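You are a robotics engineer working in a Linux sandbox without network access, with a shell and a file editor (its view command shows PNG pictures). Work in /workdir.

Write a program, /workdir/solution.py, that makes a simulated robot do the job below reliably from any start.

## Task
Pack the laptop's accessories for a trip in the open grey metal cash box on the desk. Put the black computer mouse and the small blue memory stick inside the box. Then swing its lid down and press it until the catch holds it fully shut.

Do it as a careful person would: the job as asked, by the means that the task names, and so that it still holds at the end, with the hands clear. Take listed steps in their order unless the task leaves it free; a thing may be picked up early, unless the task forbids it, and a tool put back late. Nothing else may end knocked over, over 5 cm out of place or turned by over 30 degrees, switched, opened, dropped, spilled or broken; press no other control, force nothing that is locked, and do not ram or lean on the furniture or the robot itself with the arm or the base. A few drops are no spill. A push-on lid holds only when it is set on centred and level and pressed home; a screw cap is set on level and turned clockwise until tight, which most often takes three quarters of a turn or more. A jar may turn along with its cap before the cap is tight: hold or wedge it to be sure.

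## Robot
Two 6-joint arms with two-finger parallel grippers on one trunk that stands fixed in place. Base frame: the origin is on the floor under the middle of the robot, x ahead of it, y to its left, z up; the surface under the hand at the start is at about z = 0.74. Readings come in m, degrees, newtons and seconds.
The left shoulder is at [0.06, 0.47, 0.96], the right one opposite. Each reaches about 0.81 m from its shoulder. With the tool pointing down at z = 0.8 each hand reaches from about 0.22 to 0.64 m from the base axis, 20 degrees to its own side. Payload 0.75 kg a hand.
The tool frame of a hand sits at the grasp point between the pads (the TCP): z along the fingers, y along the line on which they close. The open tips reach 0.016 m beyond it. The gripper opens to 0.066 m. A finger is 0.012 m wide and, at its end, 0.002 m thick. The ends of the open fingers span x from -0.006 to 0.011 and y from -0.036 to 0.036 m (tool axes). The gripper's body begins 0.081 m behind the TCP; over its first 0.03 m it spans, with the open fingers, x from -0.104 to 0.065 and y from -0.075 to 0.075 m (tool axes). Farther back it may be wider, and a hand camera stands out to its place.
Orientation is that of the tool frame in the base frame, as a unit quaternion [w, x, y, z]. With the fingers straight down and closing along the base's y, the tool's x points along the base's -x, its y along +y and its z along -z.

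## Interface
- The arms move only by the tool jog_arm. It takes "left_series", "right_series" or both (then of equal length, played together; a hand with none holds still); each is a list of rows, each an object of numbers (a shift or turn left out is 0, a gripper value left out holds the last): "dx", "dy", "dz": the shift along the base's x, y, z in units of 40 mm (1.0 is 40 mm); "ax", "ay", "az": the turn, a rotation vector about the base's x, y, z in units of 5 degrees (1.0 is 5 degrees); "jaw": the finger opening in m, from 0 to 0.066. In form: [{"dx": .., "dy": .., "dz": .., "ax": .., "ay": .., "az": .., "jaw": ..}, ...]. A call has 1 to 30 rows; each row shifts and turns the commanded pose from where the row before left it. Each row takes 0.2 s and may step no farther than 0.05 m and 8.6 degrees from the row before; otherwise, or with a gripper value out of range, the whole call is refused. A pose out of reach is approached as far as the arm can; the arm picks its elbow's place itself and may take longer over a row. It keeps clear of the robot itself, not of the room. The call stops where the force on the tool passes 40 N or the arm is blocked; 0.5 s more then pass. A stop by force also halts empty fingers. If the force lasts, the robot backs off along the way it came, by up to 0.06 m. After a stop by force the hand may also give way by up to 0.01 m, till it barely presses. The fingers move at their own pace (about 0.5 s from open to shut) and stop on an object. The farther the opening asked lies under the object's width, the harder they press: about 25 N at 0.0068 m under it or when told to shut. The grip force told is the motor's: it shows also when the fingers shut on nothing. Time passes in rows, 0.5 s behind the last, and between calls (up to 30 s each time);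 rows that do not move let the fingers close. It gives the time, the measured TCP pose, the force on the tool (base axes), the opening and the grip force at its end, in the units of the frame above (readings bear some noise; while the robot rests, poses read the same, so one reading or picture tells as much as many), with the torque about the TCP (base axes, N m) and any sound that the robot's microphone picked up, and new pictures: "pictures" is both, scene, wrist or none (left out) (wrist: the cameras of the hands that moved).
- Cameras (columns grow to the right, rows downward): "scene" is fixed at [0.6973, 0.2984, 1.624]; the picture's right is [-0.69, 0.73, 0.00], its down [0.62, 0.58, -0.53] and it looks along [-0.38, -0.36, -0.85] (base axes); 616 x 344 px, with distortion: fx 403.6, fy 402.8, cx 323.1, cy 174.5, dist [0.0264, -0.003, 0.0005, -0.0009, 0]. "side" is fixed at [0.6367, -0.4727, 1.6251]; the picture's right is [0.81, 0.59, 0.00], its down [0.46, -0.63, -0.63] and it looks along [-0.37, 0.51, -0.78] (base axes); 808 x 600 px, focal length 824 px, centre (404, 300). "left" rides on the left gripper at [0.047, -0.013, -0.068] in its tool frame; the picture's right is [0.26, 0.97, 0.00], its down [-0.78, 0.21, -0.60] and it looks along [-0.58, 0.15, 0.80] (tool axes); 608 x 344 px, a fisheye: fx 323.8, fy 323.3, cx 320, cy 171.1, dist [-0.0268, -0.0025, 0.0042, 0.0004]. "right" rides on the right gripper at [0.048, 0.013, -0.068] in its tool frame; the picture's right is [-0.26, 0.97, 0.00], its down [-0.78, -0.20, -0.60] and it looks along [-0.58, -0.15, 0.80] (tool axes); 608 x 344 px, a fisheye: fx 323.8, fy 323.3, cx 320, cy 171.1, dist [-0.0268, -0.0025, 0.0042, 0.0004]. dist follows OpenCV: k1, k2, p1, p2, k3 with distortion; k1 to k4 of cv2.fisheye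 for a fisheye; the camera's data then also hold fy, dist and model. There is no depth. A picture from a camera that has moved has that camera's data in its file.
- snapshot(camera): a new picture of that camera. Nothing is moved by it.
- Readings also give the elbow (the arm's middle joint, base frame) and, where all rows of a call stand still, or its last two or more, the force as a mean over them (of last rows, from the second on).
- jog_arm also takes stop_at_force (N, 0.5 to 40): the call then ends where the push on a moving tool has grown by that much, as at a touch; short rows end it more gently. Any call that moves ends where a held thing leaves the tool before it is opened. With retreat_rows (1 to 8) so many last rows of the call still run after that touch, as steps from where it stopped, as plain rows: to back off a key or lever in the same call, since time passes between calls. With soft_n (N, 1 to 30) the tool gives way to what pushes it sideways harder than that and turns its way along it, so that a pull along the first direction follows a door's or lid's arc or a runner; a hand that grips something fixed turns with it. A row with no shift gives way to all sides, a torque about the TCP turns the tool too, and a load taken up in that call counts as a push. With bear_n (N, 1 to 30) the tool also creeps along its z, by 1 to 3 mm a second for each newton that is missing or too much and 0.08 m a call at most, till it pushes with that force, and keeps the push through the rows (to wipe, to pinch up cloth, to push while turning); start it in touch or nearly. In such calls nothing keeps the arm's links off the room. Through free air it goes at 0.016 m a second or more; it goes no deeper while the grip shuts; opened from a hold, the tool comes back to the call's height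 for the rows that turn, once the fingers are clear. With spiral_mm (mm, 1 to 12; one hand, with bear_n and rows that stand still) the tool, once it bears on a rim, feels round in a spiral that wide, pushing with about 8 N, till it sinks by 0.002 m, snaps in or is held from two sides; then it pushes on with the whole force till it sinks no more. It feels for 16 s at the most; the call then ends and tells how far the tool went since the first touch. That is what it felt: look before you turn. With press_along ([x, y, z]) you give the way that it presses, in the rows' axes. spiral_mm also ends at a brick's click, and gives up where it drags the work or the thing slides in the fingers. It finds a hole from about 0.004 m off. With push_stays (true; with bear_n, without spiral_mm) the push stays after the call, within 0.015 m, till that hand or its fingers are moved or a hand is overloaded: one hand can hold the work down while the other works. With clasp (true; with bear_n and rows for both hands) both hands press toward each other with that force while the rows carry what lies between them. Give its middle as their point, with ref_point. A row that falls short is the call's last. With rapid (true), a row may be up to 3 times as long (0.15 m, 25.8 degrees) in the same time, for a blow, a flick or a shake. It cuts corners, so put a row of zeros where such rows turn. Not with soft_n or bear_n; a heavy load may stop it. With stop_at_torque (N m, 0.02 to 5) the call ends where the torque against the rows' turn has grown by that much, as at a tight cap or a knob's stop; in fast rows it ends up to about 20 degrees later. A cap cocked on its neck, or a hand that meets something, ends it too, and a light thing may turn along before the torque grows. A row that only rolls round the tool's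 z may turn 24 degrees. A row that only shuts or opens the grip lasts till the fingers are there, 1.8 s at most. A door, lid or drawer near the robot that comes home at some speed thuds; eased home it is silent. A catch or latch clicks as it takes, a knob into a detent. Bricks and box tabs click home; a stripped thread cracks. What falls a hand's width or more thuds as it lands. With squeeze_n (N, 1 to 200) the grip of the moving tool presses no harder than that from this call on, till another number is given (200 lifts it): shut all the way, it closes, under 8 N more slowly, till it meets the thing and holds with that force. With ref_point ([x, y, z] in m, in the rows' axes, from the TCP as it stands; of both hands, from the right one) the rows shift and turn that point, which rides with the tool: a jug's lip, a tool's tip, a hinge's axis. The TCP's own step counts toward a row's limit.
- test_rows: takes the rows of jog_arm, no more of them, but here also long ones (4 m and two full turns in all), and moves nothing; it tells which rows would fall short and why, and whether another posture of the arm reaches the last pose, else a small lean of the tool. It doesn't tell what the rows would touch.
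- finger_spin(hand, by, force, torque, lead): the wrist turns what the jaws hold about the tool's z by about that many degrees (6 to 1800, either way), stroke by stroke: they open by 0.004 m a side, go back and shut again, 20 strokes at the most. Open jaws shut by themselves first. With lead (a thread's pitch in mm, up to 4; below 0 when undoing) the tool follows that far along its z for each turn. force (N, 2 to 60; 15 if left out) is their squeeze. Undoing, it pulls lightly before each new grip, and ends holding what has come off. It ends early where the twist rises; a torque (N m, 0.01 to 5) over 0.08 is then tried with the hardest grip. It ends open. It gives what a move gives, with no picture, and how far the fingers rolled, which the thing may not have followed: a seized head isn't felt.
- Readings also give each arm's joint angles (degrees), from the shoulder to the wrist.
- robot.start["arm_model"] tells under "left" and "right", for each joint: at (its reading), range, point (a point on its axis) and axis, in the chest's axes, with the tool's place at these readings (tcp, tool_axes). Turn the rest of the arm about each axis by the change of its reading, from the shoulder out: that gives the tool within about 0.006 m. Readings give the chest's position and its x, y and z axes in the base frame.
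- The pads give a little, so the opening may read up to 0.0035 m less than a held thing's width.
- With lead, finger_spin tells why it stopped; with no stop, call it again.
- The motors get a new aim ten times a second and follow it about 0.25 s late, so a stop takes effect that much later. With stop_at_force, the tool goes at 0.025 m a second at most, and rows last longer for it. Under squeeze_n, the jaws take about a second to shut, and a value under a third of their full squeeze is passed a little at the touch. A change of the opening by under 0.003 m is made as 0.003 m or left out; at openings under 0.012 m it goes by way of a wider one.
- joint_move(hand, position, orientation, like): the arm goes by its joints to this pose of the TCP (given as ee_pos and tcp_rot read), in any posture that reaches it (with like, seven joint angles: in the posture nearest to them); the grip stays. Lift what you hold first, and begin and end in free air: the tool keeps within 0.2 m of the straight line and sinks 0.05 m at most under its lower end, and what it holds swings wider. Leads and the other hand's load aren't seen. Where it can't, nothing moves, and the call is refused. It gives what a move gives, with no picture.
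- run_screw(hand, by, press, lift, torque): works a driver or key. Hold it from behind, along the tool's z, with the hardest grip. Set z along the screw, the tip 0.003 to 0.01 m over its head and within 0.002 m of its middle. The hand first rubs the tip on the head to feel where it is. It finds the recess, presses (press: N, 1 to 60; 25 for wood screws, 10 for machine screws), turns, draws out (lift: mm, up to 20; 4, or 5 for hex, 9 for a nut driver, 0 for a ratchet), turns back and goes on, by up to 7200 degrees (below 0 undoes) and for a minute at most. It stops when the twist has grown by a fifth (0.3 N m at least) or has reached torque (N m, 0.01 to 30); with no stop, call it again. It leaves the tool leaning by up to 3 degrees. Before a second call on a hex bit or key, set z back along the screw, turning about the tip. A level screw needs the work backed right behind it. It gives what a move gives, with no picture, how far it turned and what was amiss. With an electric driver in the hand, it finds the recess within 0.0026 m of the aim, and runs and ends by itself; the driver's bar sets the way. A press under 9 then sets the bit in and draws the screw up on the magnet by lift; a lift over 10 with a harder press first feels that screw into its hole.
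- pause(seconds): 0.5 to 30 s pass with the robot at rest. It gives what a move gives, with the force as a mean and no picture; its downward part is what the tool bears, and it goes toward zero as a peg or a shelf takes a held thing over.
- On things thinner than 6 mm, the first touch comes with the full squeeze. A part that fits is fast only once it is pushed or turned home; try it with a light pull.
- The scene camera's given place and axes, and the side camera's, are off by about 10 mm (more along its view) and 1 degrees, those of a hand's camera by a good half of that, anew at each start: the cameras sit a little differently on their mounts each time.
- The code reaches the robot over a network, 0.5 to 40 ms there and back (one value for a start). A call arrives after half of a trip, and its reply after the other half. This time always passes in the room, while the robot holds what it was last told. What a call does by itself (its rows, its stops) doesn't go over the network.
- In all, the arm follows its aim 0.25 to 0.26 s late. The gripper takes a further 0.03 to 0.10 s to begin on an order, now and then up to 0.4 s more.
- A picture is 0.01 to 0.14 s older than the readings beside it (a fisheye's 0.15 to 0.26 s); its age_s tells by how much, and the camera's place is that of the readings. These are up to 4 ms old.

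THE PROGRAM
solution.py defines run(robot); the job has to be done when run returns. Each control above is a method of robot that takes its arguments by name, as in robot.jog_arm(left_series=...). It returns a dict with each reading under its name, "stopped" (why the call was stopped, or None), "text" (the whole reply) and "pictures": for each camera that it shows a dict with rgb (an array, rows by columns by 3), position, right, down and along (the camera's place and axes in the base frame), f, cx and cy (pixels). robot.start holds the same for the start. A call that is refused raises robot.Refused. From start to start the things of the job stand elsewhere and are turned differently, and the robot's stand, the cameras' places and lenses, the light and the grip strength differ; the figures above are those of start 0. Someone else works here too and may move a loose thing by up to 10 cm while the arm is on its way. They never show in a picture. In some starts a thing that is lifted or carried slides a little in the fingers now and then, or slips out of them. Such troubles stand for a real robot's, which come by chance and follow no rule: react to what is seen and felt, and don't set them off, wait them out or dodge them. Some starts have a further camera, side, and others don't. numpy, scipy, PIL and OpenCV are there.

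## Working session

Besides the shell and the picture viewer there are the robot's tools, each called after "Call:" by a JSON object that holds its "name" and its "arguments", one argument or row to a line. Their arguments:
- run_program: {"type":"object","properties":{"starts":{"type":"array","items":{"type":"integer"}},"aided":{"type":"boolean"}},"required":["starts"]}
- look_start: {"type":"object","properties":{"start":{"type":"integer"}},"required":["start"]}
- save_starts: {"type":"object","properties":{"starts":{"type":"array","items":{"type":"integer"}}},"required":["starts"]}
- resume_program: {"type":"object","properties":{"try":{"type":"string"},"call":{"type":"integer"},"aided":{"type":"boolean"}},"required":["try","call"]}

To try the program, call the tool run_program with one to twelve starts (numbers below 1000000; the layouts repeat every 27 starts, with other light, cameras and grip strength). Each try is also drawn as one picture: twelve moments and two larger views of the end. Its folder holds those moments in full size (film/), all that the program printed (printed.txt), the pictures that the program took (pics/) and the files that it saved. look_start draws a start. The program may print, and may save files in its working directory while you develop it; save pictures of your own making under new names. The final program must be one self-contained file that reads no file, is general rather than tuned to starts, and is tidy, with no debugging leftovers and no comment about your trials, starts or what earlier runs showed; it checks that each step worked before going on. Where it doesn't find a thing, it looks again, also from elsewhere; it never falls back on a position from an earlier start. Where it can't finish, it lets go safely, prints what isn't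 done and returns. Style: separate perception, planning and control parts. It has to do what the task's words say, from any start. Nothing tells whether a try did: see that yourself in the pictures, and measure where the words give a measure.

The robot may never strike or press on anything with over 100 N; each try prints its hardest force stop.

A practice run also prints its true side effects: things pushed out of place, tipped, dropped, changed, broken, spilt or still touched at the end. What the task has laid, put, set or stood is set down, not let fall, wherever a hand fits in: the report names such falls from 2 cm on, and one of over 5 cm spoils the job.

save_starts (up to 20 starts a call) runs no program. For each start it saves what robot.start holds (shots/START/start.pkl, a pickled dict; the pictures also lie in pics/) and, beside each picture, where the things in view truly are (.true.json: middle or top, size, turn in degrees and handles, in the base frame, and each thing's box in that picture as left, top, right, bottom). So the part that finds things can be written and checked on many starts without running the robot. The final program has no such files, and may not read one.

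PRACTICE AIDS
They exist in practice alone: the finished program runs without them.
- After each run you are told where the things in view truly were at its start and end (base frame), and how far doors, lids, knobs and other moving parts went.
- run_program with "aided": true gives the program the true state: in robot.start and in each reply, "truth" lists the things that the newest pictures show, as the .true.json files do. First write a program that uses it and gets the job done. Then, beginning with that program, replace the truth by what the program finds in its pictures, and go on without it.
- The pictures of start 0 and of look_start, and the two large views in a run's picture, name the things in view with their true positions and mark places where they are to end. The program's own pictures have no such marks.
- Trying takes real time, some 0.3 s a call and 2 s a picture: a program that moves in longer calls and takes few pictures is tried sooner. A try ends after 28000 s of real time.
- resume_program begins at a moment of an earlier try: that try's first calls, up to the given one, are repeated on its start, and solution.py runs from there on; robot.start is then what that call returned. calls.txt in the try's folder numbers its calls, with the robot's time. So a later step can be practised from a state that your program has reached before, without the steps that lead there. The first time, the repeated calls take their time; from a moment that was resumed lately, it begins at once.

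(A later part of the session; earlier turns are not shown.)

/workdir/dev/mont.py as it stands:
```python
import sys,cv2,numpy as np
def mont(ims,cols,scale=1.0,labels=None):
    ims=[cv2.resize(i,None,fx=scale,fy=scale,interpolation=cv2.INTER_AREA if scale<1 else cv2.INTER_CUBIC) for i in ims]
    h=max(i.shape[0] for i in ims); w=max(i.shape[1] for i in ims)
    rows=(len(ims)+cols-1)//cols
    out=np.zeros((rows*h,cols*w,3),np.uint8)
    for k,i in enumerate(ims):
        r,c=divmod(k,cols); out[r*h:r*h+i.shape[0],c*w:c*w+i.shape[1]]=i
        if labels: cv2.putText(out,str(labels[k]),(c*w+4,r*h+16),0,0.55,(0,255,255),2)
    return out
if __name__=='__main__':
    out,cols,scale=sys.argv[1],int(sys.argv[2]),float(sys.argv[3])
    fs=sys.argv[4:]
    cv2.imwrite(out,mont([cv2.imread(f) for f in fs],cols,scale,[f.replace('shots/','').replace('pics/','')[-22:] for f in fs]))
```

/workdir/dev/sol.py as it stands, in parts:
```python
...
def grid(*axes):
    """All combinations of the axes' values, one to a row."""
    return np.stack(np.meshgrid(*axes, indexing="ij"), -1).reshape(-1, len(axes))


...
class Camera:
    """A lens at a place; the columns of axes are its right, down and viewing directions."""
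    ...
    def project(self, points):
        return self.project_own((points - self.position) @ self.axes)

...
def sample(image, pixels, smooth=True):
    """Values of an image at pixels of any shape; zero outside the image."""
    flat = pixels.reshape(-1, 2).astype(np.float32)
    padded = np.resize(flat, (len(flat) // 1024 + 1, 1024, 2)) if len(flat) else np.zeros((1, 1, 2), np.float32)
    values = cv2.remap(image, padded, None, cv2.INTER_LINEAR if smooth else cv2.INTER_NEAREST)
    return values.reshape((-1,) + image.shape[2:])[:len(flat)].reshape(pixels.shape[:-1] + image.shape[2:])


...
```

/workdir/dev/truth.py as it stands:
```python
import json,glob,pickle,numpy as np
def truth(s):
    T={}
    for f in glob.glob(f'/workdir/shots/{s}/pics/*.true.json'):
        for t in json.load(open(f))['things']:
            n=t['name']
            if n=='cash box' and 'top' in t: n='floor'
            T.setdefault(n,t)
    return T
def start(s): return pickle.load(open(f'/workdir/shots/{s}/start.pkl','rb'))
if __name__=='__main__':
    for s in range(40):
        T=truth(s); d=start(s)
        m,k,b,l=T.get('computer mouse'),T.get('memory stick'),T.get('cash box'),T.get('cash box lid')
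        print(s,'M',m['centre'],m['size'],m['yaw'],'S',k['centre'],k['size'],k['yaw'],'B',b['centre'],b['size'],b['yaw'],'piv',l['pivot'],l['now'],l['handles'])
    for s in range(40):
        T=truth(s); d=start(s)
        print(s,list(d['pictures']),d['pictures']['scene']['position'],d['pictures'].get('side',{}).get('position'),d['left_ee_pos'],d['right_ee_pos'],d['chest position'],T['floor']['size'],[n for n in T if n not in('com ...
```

```bash
cd /workdir
cd dev; python3 - <<'E'
import pickle,glob,json
seen={}
for f in glob.glob('../runs/*/log.pkl'):
    L=pickle.load(open(f,'rb')); key=[t for t in L[0][1]['truth'] if t['name']=='laptop enter key']
    for _,r in L:
        for t in r.get('truth',[]):
            if ('key' not in t['name'] and 'cash' not in t['name']) and t['name'] not in seen: seen[t['name']]=1; print({k:v for k,v in t.items() if k not in('box','tilt')},'ENTER',key[0]['centre'][:2])
E
python3 - <<'E'
from sol import *
from truth import *
from mont import mont
ims=[]
for s,c in((0,'side'),(8,'side'),(15,'scene')):
    d=start(s)['pictures'][c]; cam=Camera(d); T=truth(s); k=np.array(T['laptop enter key']['centre'])
    b=[t for t in json.load(open(f'../shots/{s}/pics/000_{c}.true.json'))['things'] if t['name']=='laptop enter key'][0]['box']
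    off=np.array([b[0]+b[2],b[1]+b[3]])/2-cam.project(k)
    G=grid(np.arange(.3,-.3,-.001),np.arange(.35,-.25,-.001)); P=np.c_[G+k[:2],np.full(len(G),.757)]
    im=sample(d['rgb'],cam.project(P)+off).reshape(600,600,3)[...,::-1].copy()
    for i in range(0,600,50): im[i,::4]=(0,0,255); im[::4,i]=(0,0,255)
    ims.append(im)
cv2.imwrite('/tmp/a.png',mont(ims,3))
E
```

```text
{'name': 'computer mouse', 'centre': [0.389, 0.095, 0.757], 'size': [0.105, 0.06, 0.034], 'yaw': -82.0, 'foot_top_z': [0.74, 0.774]} ENTER [0.457, 0.242]
{'name': 'memory stick', 'centre': [0.237, 0.085, 0.744], 'size': [0.05, 0.018, 0.009], 'yaw': 110.0, 'foot_top_z': [0.74, 0.749]} ENTER [0.457, 0.242]
{'name': 'laptop power button', 'centre': [0.532, 0.22, 0.757], 'handles': [[0.532, 0.22, 0.758]], 'moves': 'slides', 'axis': [0.0, 0.0, -1.0], 'now': -0.0, 'shut_open': [0.0, 0.001]} ENTER [0.457, 0.242]
{'name': 'laptop space bar', 'centre': [0.411, 0.378, 0.757], 'handles': [[0.411, 0.378, 0.758]], 'moves': 'slides', 'axis': [0.0, 0.0, -1.0], 'now': -0.0, 'shut_open': [0.0, 0.001]} ENTER [0.457, 0.242]
{'name': 'ballpoint pen', 'centre': [0.661, 0.129, 0.818], 'size': [0.142, 0.011, 0.01], 'yaw': 15.0, 'foot_top_z': [0.747, 0.889]} ENTER [0.457, 0.242]
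{'name': 'phone stand', 'centre': [0.649, -0.025, 0.783], 'size': [0.07, 0.102, 0.086], 'yaw': -90.0, 'foot_top_z': [0.74, 0.826]} ENTER [0.457, 0.242]
{'name': 'pencil', 'centre': [0.666, 0.147, 0.822], 'size': [0.15, 0.008, 0.007], 'yaw': -45.0, 'foot_top_z': [0.747, 0.896]} ENTER [0.457, 0.242]
{'name': 'laptop lid', 'centre': [0.604, 0.36, 0.872], 'handles': [[0.649, 0.36, 0.98]], 'moves': 'turns', 'axis': [0.0, 1.0, 0.0], 'pivot': [0.553, 0.36, 0.761], 'now': 113.0, 'shut_open': [0.0, 125.0]} ENTER [0.457, 0.242]
{'name': 'laptop', 'centre': [0.582, 0.41, 0.748], 'size': [0.344, 0.24, 0.016], 'yaw': -90.0, 'foot_top_z': [0.74, 0.756]} ENTER [0.607, 0.292]
```

View /tmp/a.png

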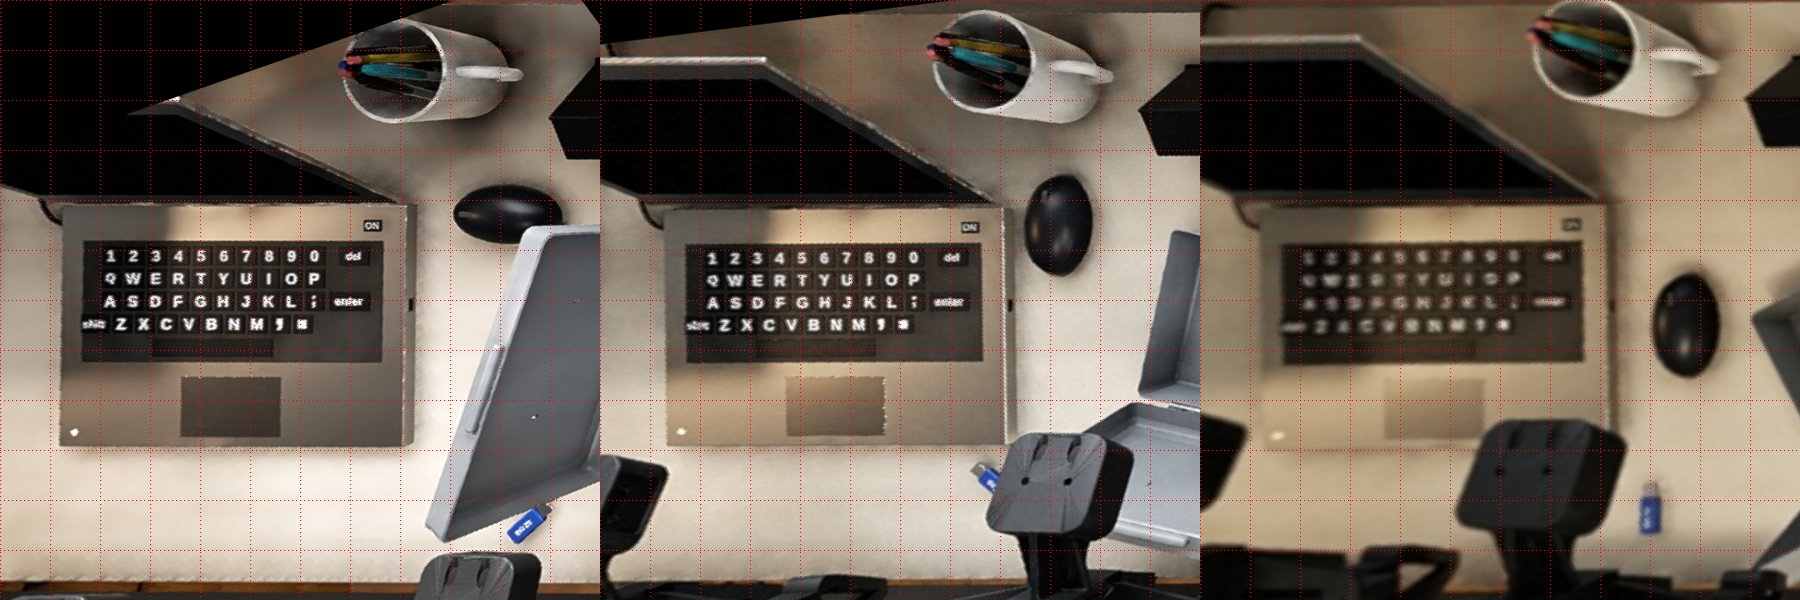

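```bash
cd /workdir; ls; ls dev dev/parts; wc -l dev/parts/*
```

```text
dev
pics
runs
shots
solution.py
start0
dev:
__pycache__
boxfit0.py
boxfit1.py
build.py
fingerfit.py
g.pkl
handerr.pkl
handerr.py
lib.py
list.py
mont.py
parts
reach.py
sol.py
truth.py

dev/parts:
00_head.py
10_geom.py
20_views.py
22_shapes.py
   19 dev/parts/00_head.py
  183 dev/parts/10_geom.py
  180 dev/parts/20_views.py
  154 dev/parts/22_shapes.py
  536 total
```

```bash
cd /workdir; cat dev/parts/00_head.py dev/parts/10_geom.py
```

```text
"""Pack the mouse and the memory stick into the cash box and shut its lid.

Parts: geometry (cameras, arm model), perception (fitting shapes to pictures),
planning (grasps, places, paths), control (moving the arms) and the job itself.
Lengths are in metres and angles in radians unless a name says otherwise.
"""
import copy
import itertools
from collections import namedtuple

import cv2
import numpy as np
from scipy import ndimage
from scipy.spatial.transform import Rotation

DESK_Z = 0.74
HANDS = ("left", "right")
UP = np.array([0.0, 0.0, 1.0])
DEG = np.pi / 180


# =============================================================================
# Geometry
# =============================================================================

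def turn(vector):
    """Rotation matrix (or matrices) of a rotation vector."""
    vector = np.asarray(vector, float)
    return Rotation.from_rotvec(vector.reshape(-1, 3)).as_matrix().reshape(vector.shape + (3,))


def turn_about(axis, angle):
    """Rotation matrix (or matrices) about coordinate axis 0, 1 or 2."""
    return turn(np.multiply.outer(angle, np.eye(3)[axis]))


def turn_vector(matrix):
    return Rotation.from_matrix(matrix).as_rotvec()


def unit(vectors):
    return vectors / (np.linalg.norm(vectors, axis=-1, keepdims=True) + 1e-12)


def wrap(angle, period=2 * np.pi):
    return (angle + period / 2) % period - period / 2


def grid(*axes):
    """All combinations of the axes' values, one to a row."""
    return np.stack(np.meshgrid(*axes, indexing="ij"), -1).reshape(-1, len(axes))


def placed(points, spot):
    """Points of a thing's own frame in the base frame; spot is (x, y, yaw) on the desk."""
    spot = np.asarray(spot, float)
    origin = np.concatenate([spot[..., :2], np.full(spot.shape[:-1] + (1,), DESK_Z)], -1)
    return points @ np.swapaxes(turn_about(2, spot[..., 2]), -1, -2) + origin[..., None, :]


def unplaced(points, spot):
    """Points of the base frame in the frame of a thing that stands at spot."""
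    return (points - [spot[0], spot[1], DESK_Z]) @ turn_about(2, spot[2])


class Pose(namedtuple("Pose", "p R")):
    """Place and orientation of a tool; p and R may hold many poses along their first axes."""

    def shifted(self, shift):
        return Pose(self.p + shift, self.R)

    def pick(self, index):
        return Pose(self.p[index], self.R[index])

    def carry(self, points):
        return points @ np.swapaxes(self.R, -1, -2) + self.p[..., None, :]


class Camera:
    """A lens at a place; the columns of axes are its right, down and viewing directions."""

    def __init__(self, data):
        self.position = np.array(data["position"], float)
        u, _, vt = np.linalg.svd(np.column_stack([data["right"], data["down"], data["along"]]))
        self.axes = u @ vt
        self.focal = np.array([data["f"], data.get("fy", data["f"])])
        self.centre = np.array([data["cx"], data["cy"]])
        self.fisheye = data.get("model") == "fisheye"
        self.dist = np.zeros(5)
        if data.get("dist") is not None:
            self.dist[:len(data["dist"])] = data["dist"]
        self.size = np.array(data["rgb"].shape[1::-1])

    def at(self, position, axes):
        other = copy.copy(self)
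        other.position, other.axes = position, axes
        return other

    def nudged(self, change):
        """The camera turned by change[:3] about its own place and shifted by change[3:]."""
        return self.at(self.position + change[3:], turn(change[:3]) @ self.axes)

    def _bend(self, angle):
        k, t = self.dist, angle * angle
        return angle * (1 + t * (k[0] + t * (k[1] + t * (k[2] + t * k[3]))))

    def project_own(self, points):
        """Pixels of points given in the camera's own axes."""
        x, y, z = points[..., 0], points[..., 1], points[..., 2]
        if self.fisheye:
            r = np.hypot(x, y) + 1e-9
            scale = self._bend(np.minimum(np.arctan2(r, z), 1.6)) / r
            u, v = x * scale, y * scale
        else:
            k, z = self.dist, np.maximum(z, 1e-3)
            u, v = np.clip(x / z, -2, 2), np.clip(y / z, -2, 2)
            r2 = u * u + v * v
            scale = 1 + r2 * (k[0] + r2 * (k[1] + r2 * k[4]))
            u, v = (u * scale + 2 * k[2] * u * v + k[3] * (r2 + 2 * u * u),
                    v * scale + 2 * k[3] * u * v + k[2] * (r2 + 2 * v * v))
        return np.stack([u, v], -1) * self.focal + self.centre

    def project(self, points):
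        return self.project_own((points - self.position) @ self.axes)

    def rays(self, pixels):
        """Unit directions, in the base frame, in which the pixels look."""
        flat = (np.asarray(pixels, float) - self.centre) / self.focal
        guess = flat
        for _ in range(6):
            if self.fisheye:
                angle = np.linalg.norm(guess, axis=-1, keepdims=True) + 1e-9
                own = np.concatenate([guess * np.sin(angle) / angle, np.cos(angle)], -1)
            else:
                own = np.concatenate([guess, np.ones_like(guess[..., :1])], -1)
            guess = guess + flat - (self.project_own(own) - self.centre) / self.focal
        return unit(own) @ self.axes.T

    def on_level(self, pixels, z):
        """Where the pixels' rays meet the level z (far off if they never do)."""
        rays = self.rays(pixels)
        return self.position + rays * ((z - self.position[2]) / np.minimum(rays[..., 2:], -1e-3))

    def shows(self, pixels, margin=0):
        return np.all((pixels >= margin) & (pixels <= self.size - 1 - margin), axis=-1)


class ArmModel:
    """Closed-form kinematics of one arm, elbow up and wrist bent downward.

    Joints: azimuth, rise of the upper arm, rise of the forearm, forearm roll,
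    wrist bend and tool roll.
    """
    TOOL_AXES = np.array([[0.0, 0.0, 1.0], [0.0, 1.0, 0.0], [-1.0, 0.0, 0.0]])

    def __init__(self, model, chest):
        points = np.array(model["point"]) + chest
        shoulder, elbow, wrist = points[1], points[3], points[5]
        self.shoulder = shoulder
        self.upper = np.linalg.norm(elbow - shoulder)
        self.fore = np.linalg.norm(wrist - elbow)
        self.hand = np.linalg.norm(np.array(model["tcp"]) + chest - wrist)
        rise = np.arcsin((elbow - shoulder)[2] / self.upper)
        self.lowest_rise = rise - (model["range"][1][1] - model["at"][1]) * DEG
        self.most_bend = model["range"][5][1] * DEG
        self.most_roll = model["range"][6][1] * DEG

    def _forearm_axes(self, azimuth, rise):
        return turn_about(2, azimuth) @ turn_about(1, -rise)

    def joints(self, pose):
        offset = pose.p - self.hand * pose.R[..., 2] - self.shoulder
        span = np.clip(np.linalg.norm(offset, axis=-1), 0.05, None)
        azimuth = np.arctan2(offset[..., 1], offset[..., 0])
        rise = np.arcsin(np.clip(offset[..., 2] / span, -1, 1))
        a, b = self.upper, self.fore
        upper = rise + np.arccos(np.clip((a * a + span * span - b * b) / (2 * a * span), -1, 1))
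        fore = rise - np.arccos(np.clip((b * b + span * span - a * a) / (2 * b * span), -1, 1))
        m = np.swapaxes(self._forearm_axes(azimuth, fore), -1, -2) @ pose.R @ self.TOOL_AXES.T
        return np.stack([azimuth, upper, fore, np.arctan2(m[..., 1, 0], -m[..., 2, 0]),
                         np.arccos(np.clip(m[..., 0, 0], -1, 1)),
                         np.arctan2(m[..., 0, 1], m[..., 0, 2])], -1)

    def elbow_and_wrist(self, joints):
        elbow = self.shoulder + self.upper * self._forearm_axes(joints[..., 0], joints[..., 1])[..., 0]
        return elbow, elbow + self.fore * self._forearm_axes(joints[..., 0], joints[..., 2])[..., 0]

    def pose(self, joints):
        R = (self._forearm_axes(joints[..., 0], joints[..., 2]) @ turn_about(0, joints[..., 3])
             @ turn_about(1, joints[..., 4]) @ turn_about(0, joints[..., 5]) @ self.TOOL_AXES)
        return Pose(self.elbow_and_wrist(joints)[1] + self.hand * R[..., 2], R)

    def slack(self, joints):
        """The angle that is left before the first joint limit or singular posture."""
        elbow_bend = joints[..., 1] - joints[..., 2]
        return np.min([joints[..., 1] - self.lowest_rise,
                       (elbow_bend - 14 * DEG) / 2,
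                       150 * DEG - elbow_bend,
                       110 * DEG - np.abs(joints[..., 3]),
                       joints[..., 4] - 12 * DEG,
                       self.most_bend - joints[..., 4],
                       (self.most_roll - np.abs(joints[..., 5])) / 3], axis=0)
```

```bash
cd /workdir; cat dev/parts/20_views.py dev/parts/22_shapes.py
```

```text
# =============================================================================
# Perception: pictures, edges and the hand cameras
# =============================================================================

TIP_Z = 0.016        # the fingertips, along the tool's z
PAD_X = 0.0025       # the middle of the pads, along the tool's x
FULL_OPEN = 0.066


def sample(image, pixels, smooth=True):
    """Values of an image at pixels of any shape; zero outside the image."""
    flat = pixels.reshape(-1, 2).astype(np.float32)
    padded = np.resize(flat, (len(flat) // 1024 + 1, 1024, 2)) if len(flat) else np.zeros((1, 1, 2), np.float32)
    values = cv2.remap(image, padded, None, cv2.INTER_LINEAR if smooth else cv2.INTER_NEAREST)
    return values.reshape((-1,) + image.shape[2:])[:len(flat)].reshape(pixels.shape[:-1] + image.shape[2:])


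def normals_in_picture(camera, points, tangents):
    """Pixels of points on edges, and the edges' unit normals there."""
    pixels = camera.project(points)
    along = unit(camera.project(points + 0.001 * tangents) - pixels)
    return pixels, np.stack([-along[..., 1], along[..., 0]], -1)


def robust_fit(residuals, start, prior, spread, steps=3):
    """Gauss-Newton fit that discounts residuals beyond 1; returns parameters and covariance."""
    x = np.array(start, float)
    information = np.diag(1 / spread ** 2) if np.ndim(spread) == 1 else np.linalg.inv(spread)
    for _ in range(steps):
        r = residuals(x)
        jacobian = np.stack([(residuals(x + step) - r) / 1e-5 for step in np.eye(len(x)) * 1e-5], -1)
        weighted = jacobian.T / (1 + r * r)
        normal = weighted @ jacobian + information
        x -= np.linalg.solve(normal, weighted @ r + information @ (x - prior))
    return x, np.linalg.inv(normal)


def dark_rim(grey, pixels, outward, reach):
    """Near each pixel, the sharpest step from dark to bright along its outward normal.

    Returns the steps' pixels and whether each is a clear one.
    """
    offsets = np.arange(-reach - 2, reach + 2.1, 0.5)
    line = pixels[:, None] + offsets[:, None] * outward[:, None]
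    values = sample(grey, line)
    inside, outside = values[:, :-8], values[:, 8:]
    rise = values[:, 6:-2] - values[:, 2:-6]
    contrast = (outside - inside) / (outside + inside + 15)
    best = np.argmax(rise * np.clip(contrast, 0, 0.4) * np.exp(-0.5 * (offsets[4:-4] / reach) ** 2), 1)
    rows = np.arange(len(pixels))
    return line[rows, best + 4], (contrast[rows, best] > 0.2) & (inside[rows, best] > 0)


def finger_edges(opening, back):
    """Outline of both fingers as a hand camera sees it: points, tangents and outward directions."""
    points, tangents, outward = [], [], []
    across = np.linspace(0.0013, 0.0072, 8)
    for side in (-1, 1):
        mirror = np.array([1, side, 1])
        for start, way, lengths, out in (
                ([-0.0022, 0, TIP_Z], [-0.354, 0.098, -1], back[::-1], [-1, 0, 0]),
                ([-0.0022, 0, TIP_Z], [1, 0, 0], across, [0, -1, 0]),
                ([0.0076, 0.0021, TIP_Z], [0.204, 0.426, -1], back, [1, 1, 0])):
            points.append((np.add(start, [0, opening / 2, 0]) + np.outer(lengths, way)) * mirror)
            tangents.append(np.tile(way * mirror, (len(lengths), 1)))
            outward.append(np.tile(out * mirror, (len(lengths), 1)))
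    return np.concatenate(points), unit(np.concatenate(tangents)), np.concatenate(outward)


class HandEye:
    """Where a hand's camera sits on the tool, measured on the outline of the open fingers."""
    SPREAD = np.array([0.008] * 3 + [0.005] * 3)

    def __init__(self, data, pose):
        given = Camera(data)
        self.nominal = given.at((given.position - pose.p) @ pose.R, pose.R.T @ given.axes)
        self.change = np.zeros(6)
        self.support = 0.0
        self.brightest = np.zeros(data["rgb"].shape[:2], np.float32)

    @property
    def mount(self):
        return self.nominal.nudged(self.change)

    def learn(self, rgb):
        """Adds a picture with empty, fully open fingers; only they are dark in all of these."""
        self.brightest = np.maximum(self.brightest, cv2.GaussianBlur(rgb.mean(2, dtype=np.float32), (0, 0), 0.7))
        points, tangents, outward = finger_edges(FULL_OPEN, np.linspace(0.002, 0.04, 14))
        trials = [self._fit(change, points, tangents, outward)
                  for change in [self.change] + self._guesses(points, tangents, outward)]
        self.support, self.change = max(trials, key=lambda trial: trial[0])

    def _outline(self, camera, points, tangents, outward):
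        pixels, normals = normals_in_picture(camera, points, tangents)
        facing = np.sum((camera.project(points + 0.001 * outward) - pixels) * normals, -1, keepdims=True)
        return pixels, normals * np.sign(facing)

    def _guesses(self, points, tangents, outward):
        if self.support > 0.9:
            return []
        shifts = grid(*[np.arange(-0.014, 0.0141, 0.00175)] * 3)
        pixels, normals = self._outline(self.nominal, points - shifts[:, None], tangents, outward)
        bright, dark = (sample(self.brightest, pixels + side * normals) for side in (5, -5))
        score = np.clip((bright - dark) / (bright + dark + 15), -0.2, 0.5).mean(1)
        return [np.r_[0, 0, 0, shifts[i]] for i in np.argsort(-score)[:3]]

    def _fit(self, change, points, tangents, outward):
        for reach in (9, 6, 4, 3):
            pixels, normals = self._outline(self.nominal.nudged(change), points, tangents, outward)
            found, clear = dark_rim(self.brightest, pixels, normals, reach)

            def misses(x):
                return np.sum((self.nominal.nudged(x).project(points) - found) * normals, -1)[clear]
            change, _ = robust_fit(lambda x: misses(x) * 4 / reach, change, np.zeros(6), self.SPREAD)
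        return np.sum(np.abs(misses(change)) < 1) / len(points), change

    def finger_mask(self, opening):
        """The part of the picture that the fingers hide, with a margin."""
        mask = np.zeros(self.brightest.shape, np.uint8)
        outline = self.mount.project(finger_edges(opening, np.linspace(0.001, 0.085, 24))[0])
        for finger in np.split(outline, 2):
            cv2.fillPoly(mask, [np.round(finger).astype(np.int32)], 1)
        margin = 9 if self.support > 0.5 else 31
        return cv2.dilate(mask, cv2.getStructuringElement(cv2.MORPH_ELLIPSE, (margin, margin)))


class View:
    """A picture with its camera, how far off that camera may be, and what is derived from it."""
    DIRECTIONS = 8

    def __init__(self, rgb, camera, spread, hidden=None):
        self.camera = camera
        self.spread = np.repeat(spread, 3)
        self.seen = np.ones(rgb.shape[:2], np.uint8) if hidden is None else 1 - hidden
        self.rgb = cv2.GaussianBlur(rgb.astype(np.float32), (0, 0), 0.8)
        self.grey = self.rgb.mean(2) + 0.01
        tone = np.sqrt(self.rgb + 4)
        self.slopes = [cv2.Sobel(tone, -1, 1, 0) / 8, cv2.Sobel(tone, -1, 0, 1) / 8]
        self._edge_maps = {}

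    def sees(self, pixels):
        return sample(self.seen, pixels, smooth=False) > 0

    def pixels_per_metre(self, point):
        return self.camera.focal[0] / np.linalg.norm(point - self.camera.position)

    @staticmethod
    def _edge_strength(slope_x, slope_y, normals):
        across = np.linalg.norm(slope_x * normals[..., :1] + slope_y * normals[..., 1:], axis=-1)
        along = np.linalg.norm(slope_y * normals[..., :1] - slope_x * normals[..., 1:], axis=-1)
        return np.maximum(across - 1.5 * along, 0)

    def edge_near(self, pixels, normals, reach):
        """How well an edge with these normals runs within reach of the pixels (about 0 to 1)."""
        size = 2 * int(reach) + 1
        if size not in self._edge_maps:
            maps = []
            for angle in np.arange(self.DIRECTIONS) * np.pi / self.DIRECTIONS:
                strength = self._edge_strength(*self.slopes, np.float32([np.cos(angle), np.sin(angle)]))
                strength = cv2.blur(strength / (strength + 0.4), (3, 3)) * self.seen
                maps.append(cv2.blur(cv2.dilate(strength, np.ones((size, size))), (size, size)))
            maps = np.array(maps)
            self._edge_maps[size] = (maps - 0.7 * maps.mean(0)) * self.seen
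        direction = np.round(np.arctan2(normals[..., 1], normals[..., 0]) * self.DIRECTIONS / np.pi)
        column, row = np.moveaxis(np.clip(pixels + 0.5, 0, self.camera.size - 1).astype(int), -1, 0)
        return self._edge_maps[size][direction.astype(int) % self.DIRECTIONS, row, column] * self.camera.shows(pixels)

    def edge_along(self, pixels, normals, reach):
        """The most fitting edge on each normal: its pixel and a weight (0 where there is none)."""
        offsets = np.arange(-reach, reach + 0.1, 0.5)
        line = pixels[:, None] + offsets[:, None] * normals[:, None]
        strength = self._edge_strength(*(sample(slope, line) for slope in self.slopes), normals[:, None])
        strength *= self.sees(line) & (strength > 0.1)
        peak = np.zeros(strength.shape, bool)
        peak[:, 1:-1] = (strength[:, 1:-1] >= strength[:, :-2]) & (strength[:, 1:-1] > strength[:, 2:])
        weight = peak * strength / (strength + 0.4)
        rows, best = np.arange(len(pixels)), np.argmax(weight * np.exp(-(offsets / reach) ** 2), 1)
        return line[rows, best], weight[rows, best]


# =============================================================================
# Perception: rigid things with straight edges (cash box, laptop)
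# =============================================================================

BOX_HALF = np.array([0.124, 0.081])   # box frame: x along the hinge, y toward it
BOX_RIM = 0.053
BOX_FLOOR = 0.004
LID_OPEN = 105 * DEG
LID_LENGTH = 0.167
LID_THICK = 0.021
LAPTOP_HALF = np.array([0.16, 0.11])  # laptop frame: x along the hinge, y toward it
LAPTOP_THICK = 0.017
SCREEN_OPEN = 113 * DEG
SCREEN_LENGTH = 0.22

Fit = namedtuple("Fit", "spot changes support")


def hinged(pivot_y, pivot_z, angle):
    """Maps (along the hinge, out from it, through the leaf) of a lid into its thing's frame."""
    def point(along, out, through):
        return np.stack(np.broadcast_arrays(
            along, pivot_y - out * np.cos(angle) + through * np.sin(angle),
            pivot_z + out * np.sin(angle) + through * np.cos(angle)), -1)
    return point


def lid_point(angle, along, out, through):
    return hinged(0.086, 0.054, angle)(along, out, through)


def rectangle(point, half, low, high, trim=0.012):
    """The four sides, short of their corners, of a rectangle mapped by point(a, b)."""
    return ([(point(-half + trim, b), point(half - trim, b)) for b in (low, high)]
            + [(point(a, low + trim), point(a, high - trim)) for a in (-half, half)])


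def tray(point, half, low, high, bottom, top):
    """The bottom and four walls of a tray mapped by point(a, b, c), each as three corners."""
    corners = [(-half, low), (half, low), (half, high), (-half, high)]
    walls = [(point(*a, bottom), point(*b, bottom), point(*a, top))
             for a, b in zip(corners, corners[1:] + corners[:1])]
    return walls + [tuple(point(*corners[i], bottom) for i in (0, 1, 3))]


class Shape:
    """Points on a thing's edges and the faces that hide them, in the thing's own frame."""

    def __init__(self, edges, faces, spacing=0.011):
        points, tangents = [], []
        for start, end in np.array(edges, float):
            count = int(np.linalg.norm(end - start) / spacing) + 2
            points.append(np.linspace(start, end, count))
            tangents.append(np.tile(unit(end - start), (count, 1)))
        self.points, self.tangents = np.concatenate(points), np.concatenate(tangents)
        faces = np.array(faces, float)
        self.origins, self.sides = faces[:, 0], faces[:, 1:] - faces[:, :1]
        self.normals = np.cross(self.sides[:, 0], self.sides[:, 1])
        self.skin = (self.origins[:, None] + grid([0.2, 0.5, 0.8], [0.3, 0.7]) @ self.sides).reshape(-1, 3)

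    def blocks(self, points, eye):
        """Whether a face lies between each point and the eye."""
        sight = eye - points
        share = (np.sum(self.origins * self.normals, 1) - points @ self.normals.T) / (sight @ self.normals.T + 1e-12)
        hits = points[:, None] + share[..., None] * sight[:, None] - self.origins
        within = np.einsum("pfk,fsk->pfs", hits, self.sides) / np.sum(self.sides ** 2, -1)
        return np.any((share > 1e-4) & (share < 1) & np.all((within > 0) & (within < 1), -1), 1)

    def visible_edges(self, spot, eye):
        """Points and tangents, in the thing's own frame, that can be seen from the eye."""
        free = ~self.blocks(self.points, unplaced(eye, spot))
        return self.points[free], self.tangents[free]


def box_shape(angle):
    def body(a, b, c):
        return np.array([a, b, c])

    def lid(a, b, c):
        return lid_point(angle, a, b, c)
    (long, short), inset = BOX_HALF, 0.0015
    edges = (rectangle(lambda a, b: body(a, b, BOX_RIM), long, -short, short)
             + rectangle(lambda a, b: body(a, b, 0.004), long, -short, short)
             + rectangle(lambda a, b: lid(a, b, LID_THICK), long, 0.004, LID_LENGTH))
    if angle > 5 * DEG:
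        edges += rectangle(lambda a, b: lid(a, b, 0), long, 0.004, LID_LENGTH)
        edges += rectangle(lambda a, b: body(a, b, 0.003), long - 0.004, 0.004 - short, short - 0.004)
    faces = (tray(body, long - inset, inset - short, short - inset, 0.001, BOX_RIM - inset)
             + tray(lid, long - inset, 0.004 + inset, LID_LENGTH - inset, LID_THICK - inset, -inset * (angle == 0)))
    return Shape(edges, faces)


OPEN_BOX, SHUT_BOX = box_shape(LID_OPEN), box_shape(0.0)


def match_edges(shape, view, camera, spot, reach):
    """Pairs the visible edge points with the picture's edges."""
    points, tangents = shape.visible_edges(spot, camera.position)
    pixels, normals = normals_in_picture(camera, placed(points, spot), tangents @ turn_about(2, spot[2]).T)
    shown = view.sees(pixels) & camera.shows(pixels, 3)
    found, weights = view.edge_along(pixels[shown], normals[shown], reach)
    return points[shown], found, normals[shown], weights


def fit_shape(shape, views, spot, spot_spread, changes, reaches, prior=None):
    """Fits the thing's spot and the views' camera errors together.

    The support of a view is (weight of the edge points that match, number of points in view).
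    """
    x = np.concatenate([spot, *changes])
    prior = np.r_[spot if prior is None else prior, np.zeros(6 * len(views))]
    spread = np.concatenate([spot_spread] + [view.spread for view in views])

    def cameras(x):
        return [view.camera.nudged(change) for view, change in zip(views, x[3:].reshape(-1, 6))]

    def misses(x):
        return [np.sum((camera.project(placed(points, x[:3])) - found) * normals, -1)
                for camera, (points, found, normals, _) in zip(cameras(x), matches)]

    for reach in reaches:
        matches = [match_edges(shape, view, camera, x[:3], reach) for view, camera in zip(views, cameras(x))]
        weights = np.concatenate([match[3] for match in matches])
        x, _ = robust_fit(lambda x: np.concatenate(misses(x)) * weights * 3.5 / reach, x, prior, spread, 2)
    support = [(np.sum(np.minimum(2 * match[3], 1) * (np.abs(miss) < 1.2)), len(miss))
               for match, miss in zip(matches, misses(x))]
    return Fit(x[:3], list(x[3:].reshape(-1, 6)), support)


def quality(support):
    """One figure for a view's support: the matching share, less when little is in view."""
    return support[0] / (support[1] + 25)


def register(shape, view, spot, spot_spread, trials=2500, kept=6):
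    """Fits one view to a thing whose spot is roughly known, from many starting guesses."""
    rng = np.random.default_rng(0)
    camera = view.camera
    points, tangents = (part[::2] for part in shape.visible_edges(spot, camera.position))
    spots = spot + rng.normal(size=(trials, 3)) * spot_spread
    changes = rng.normal(size=(trials, 6)) * view.spread
    axes = turn(changes[:, :3]) @ camera.axes
    own = [(placed(part, spots) - (camera.position + changes[:, 3:])[:, None]) @ axes
           for part in (points, points + 0.001 * tangents)]
    pixels = camera.project_own(own[0])
    along = camera.project_own(own[1]) - pixels
    reach = 5 if camera.fisheye else 2
    score = view.edge_near(pixels, np.stack([-along[..., 1], along[..., 0]], -1), reach).sum(1)
    fits = [fit_shape(shape, [view], spots[i], spot_spread, [changes[i]],
                      (2.5 * reach, 2 * reach, 1.5 * reach, max(reach, 3), 3, 2.5), prior=spot)
            for i in np.argsort(-score)[:kept]]
    return max(fits, key=lambda fit: quality(fit.support[0]))
```

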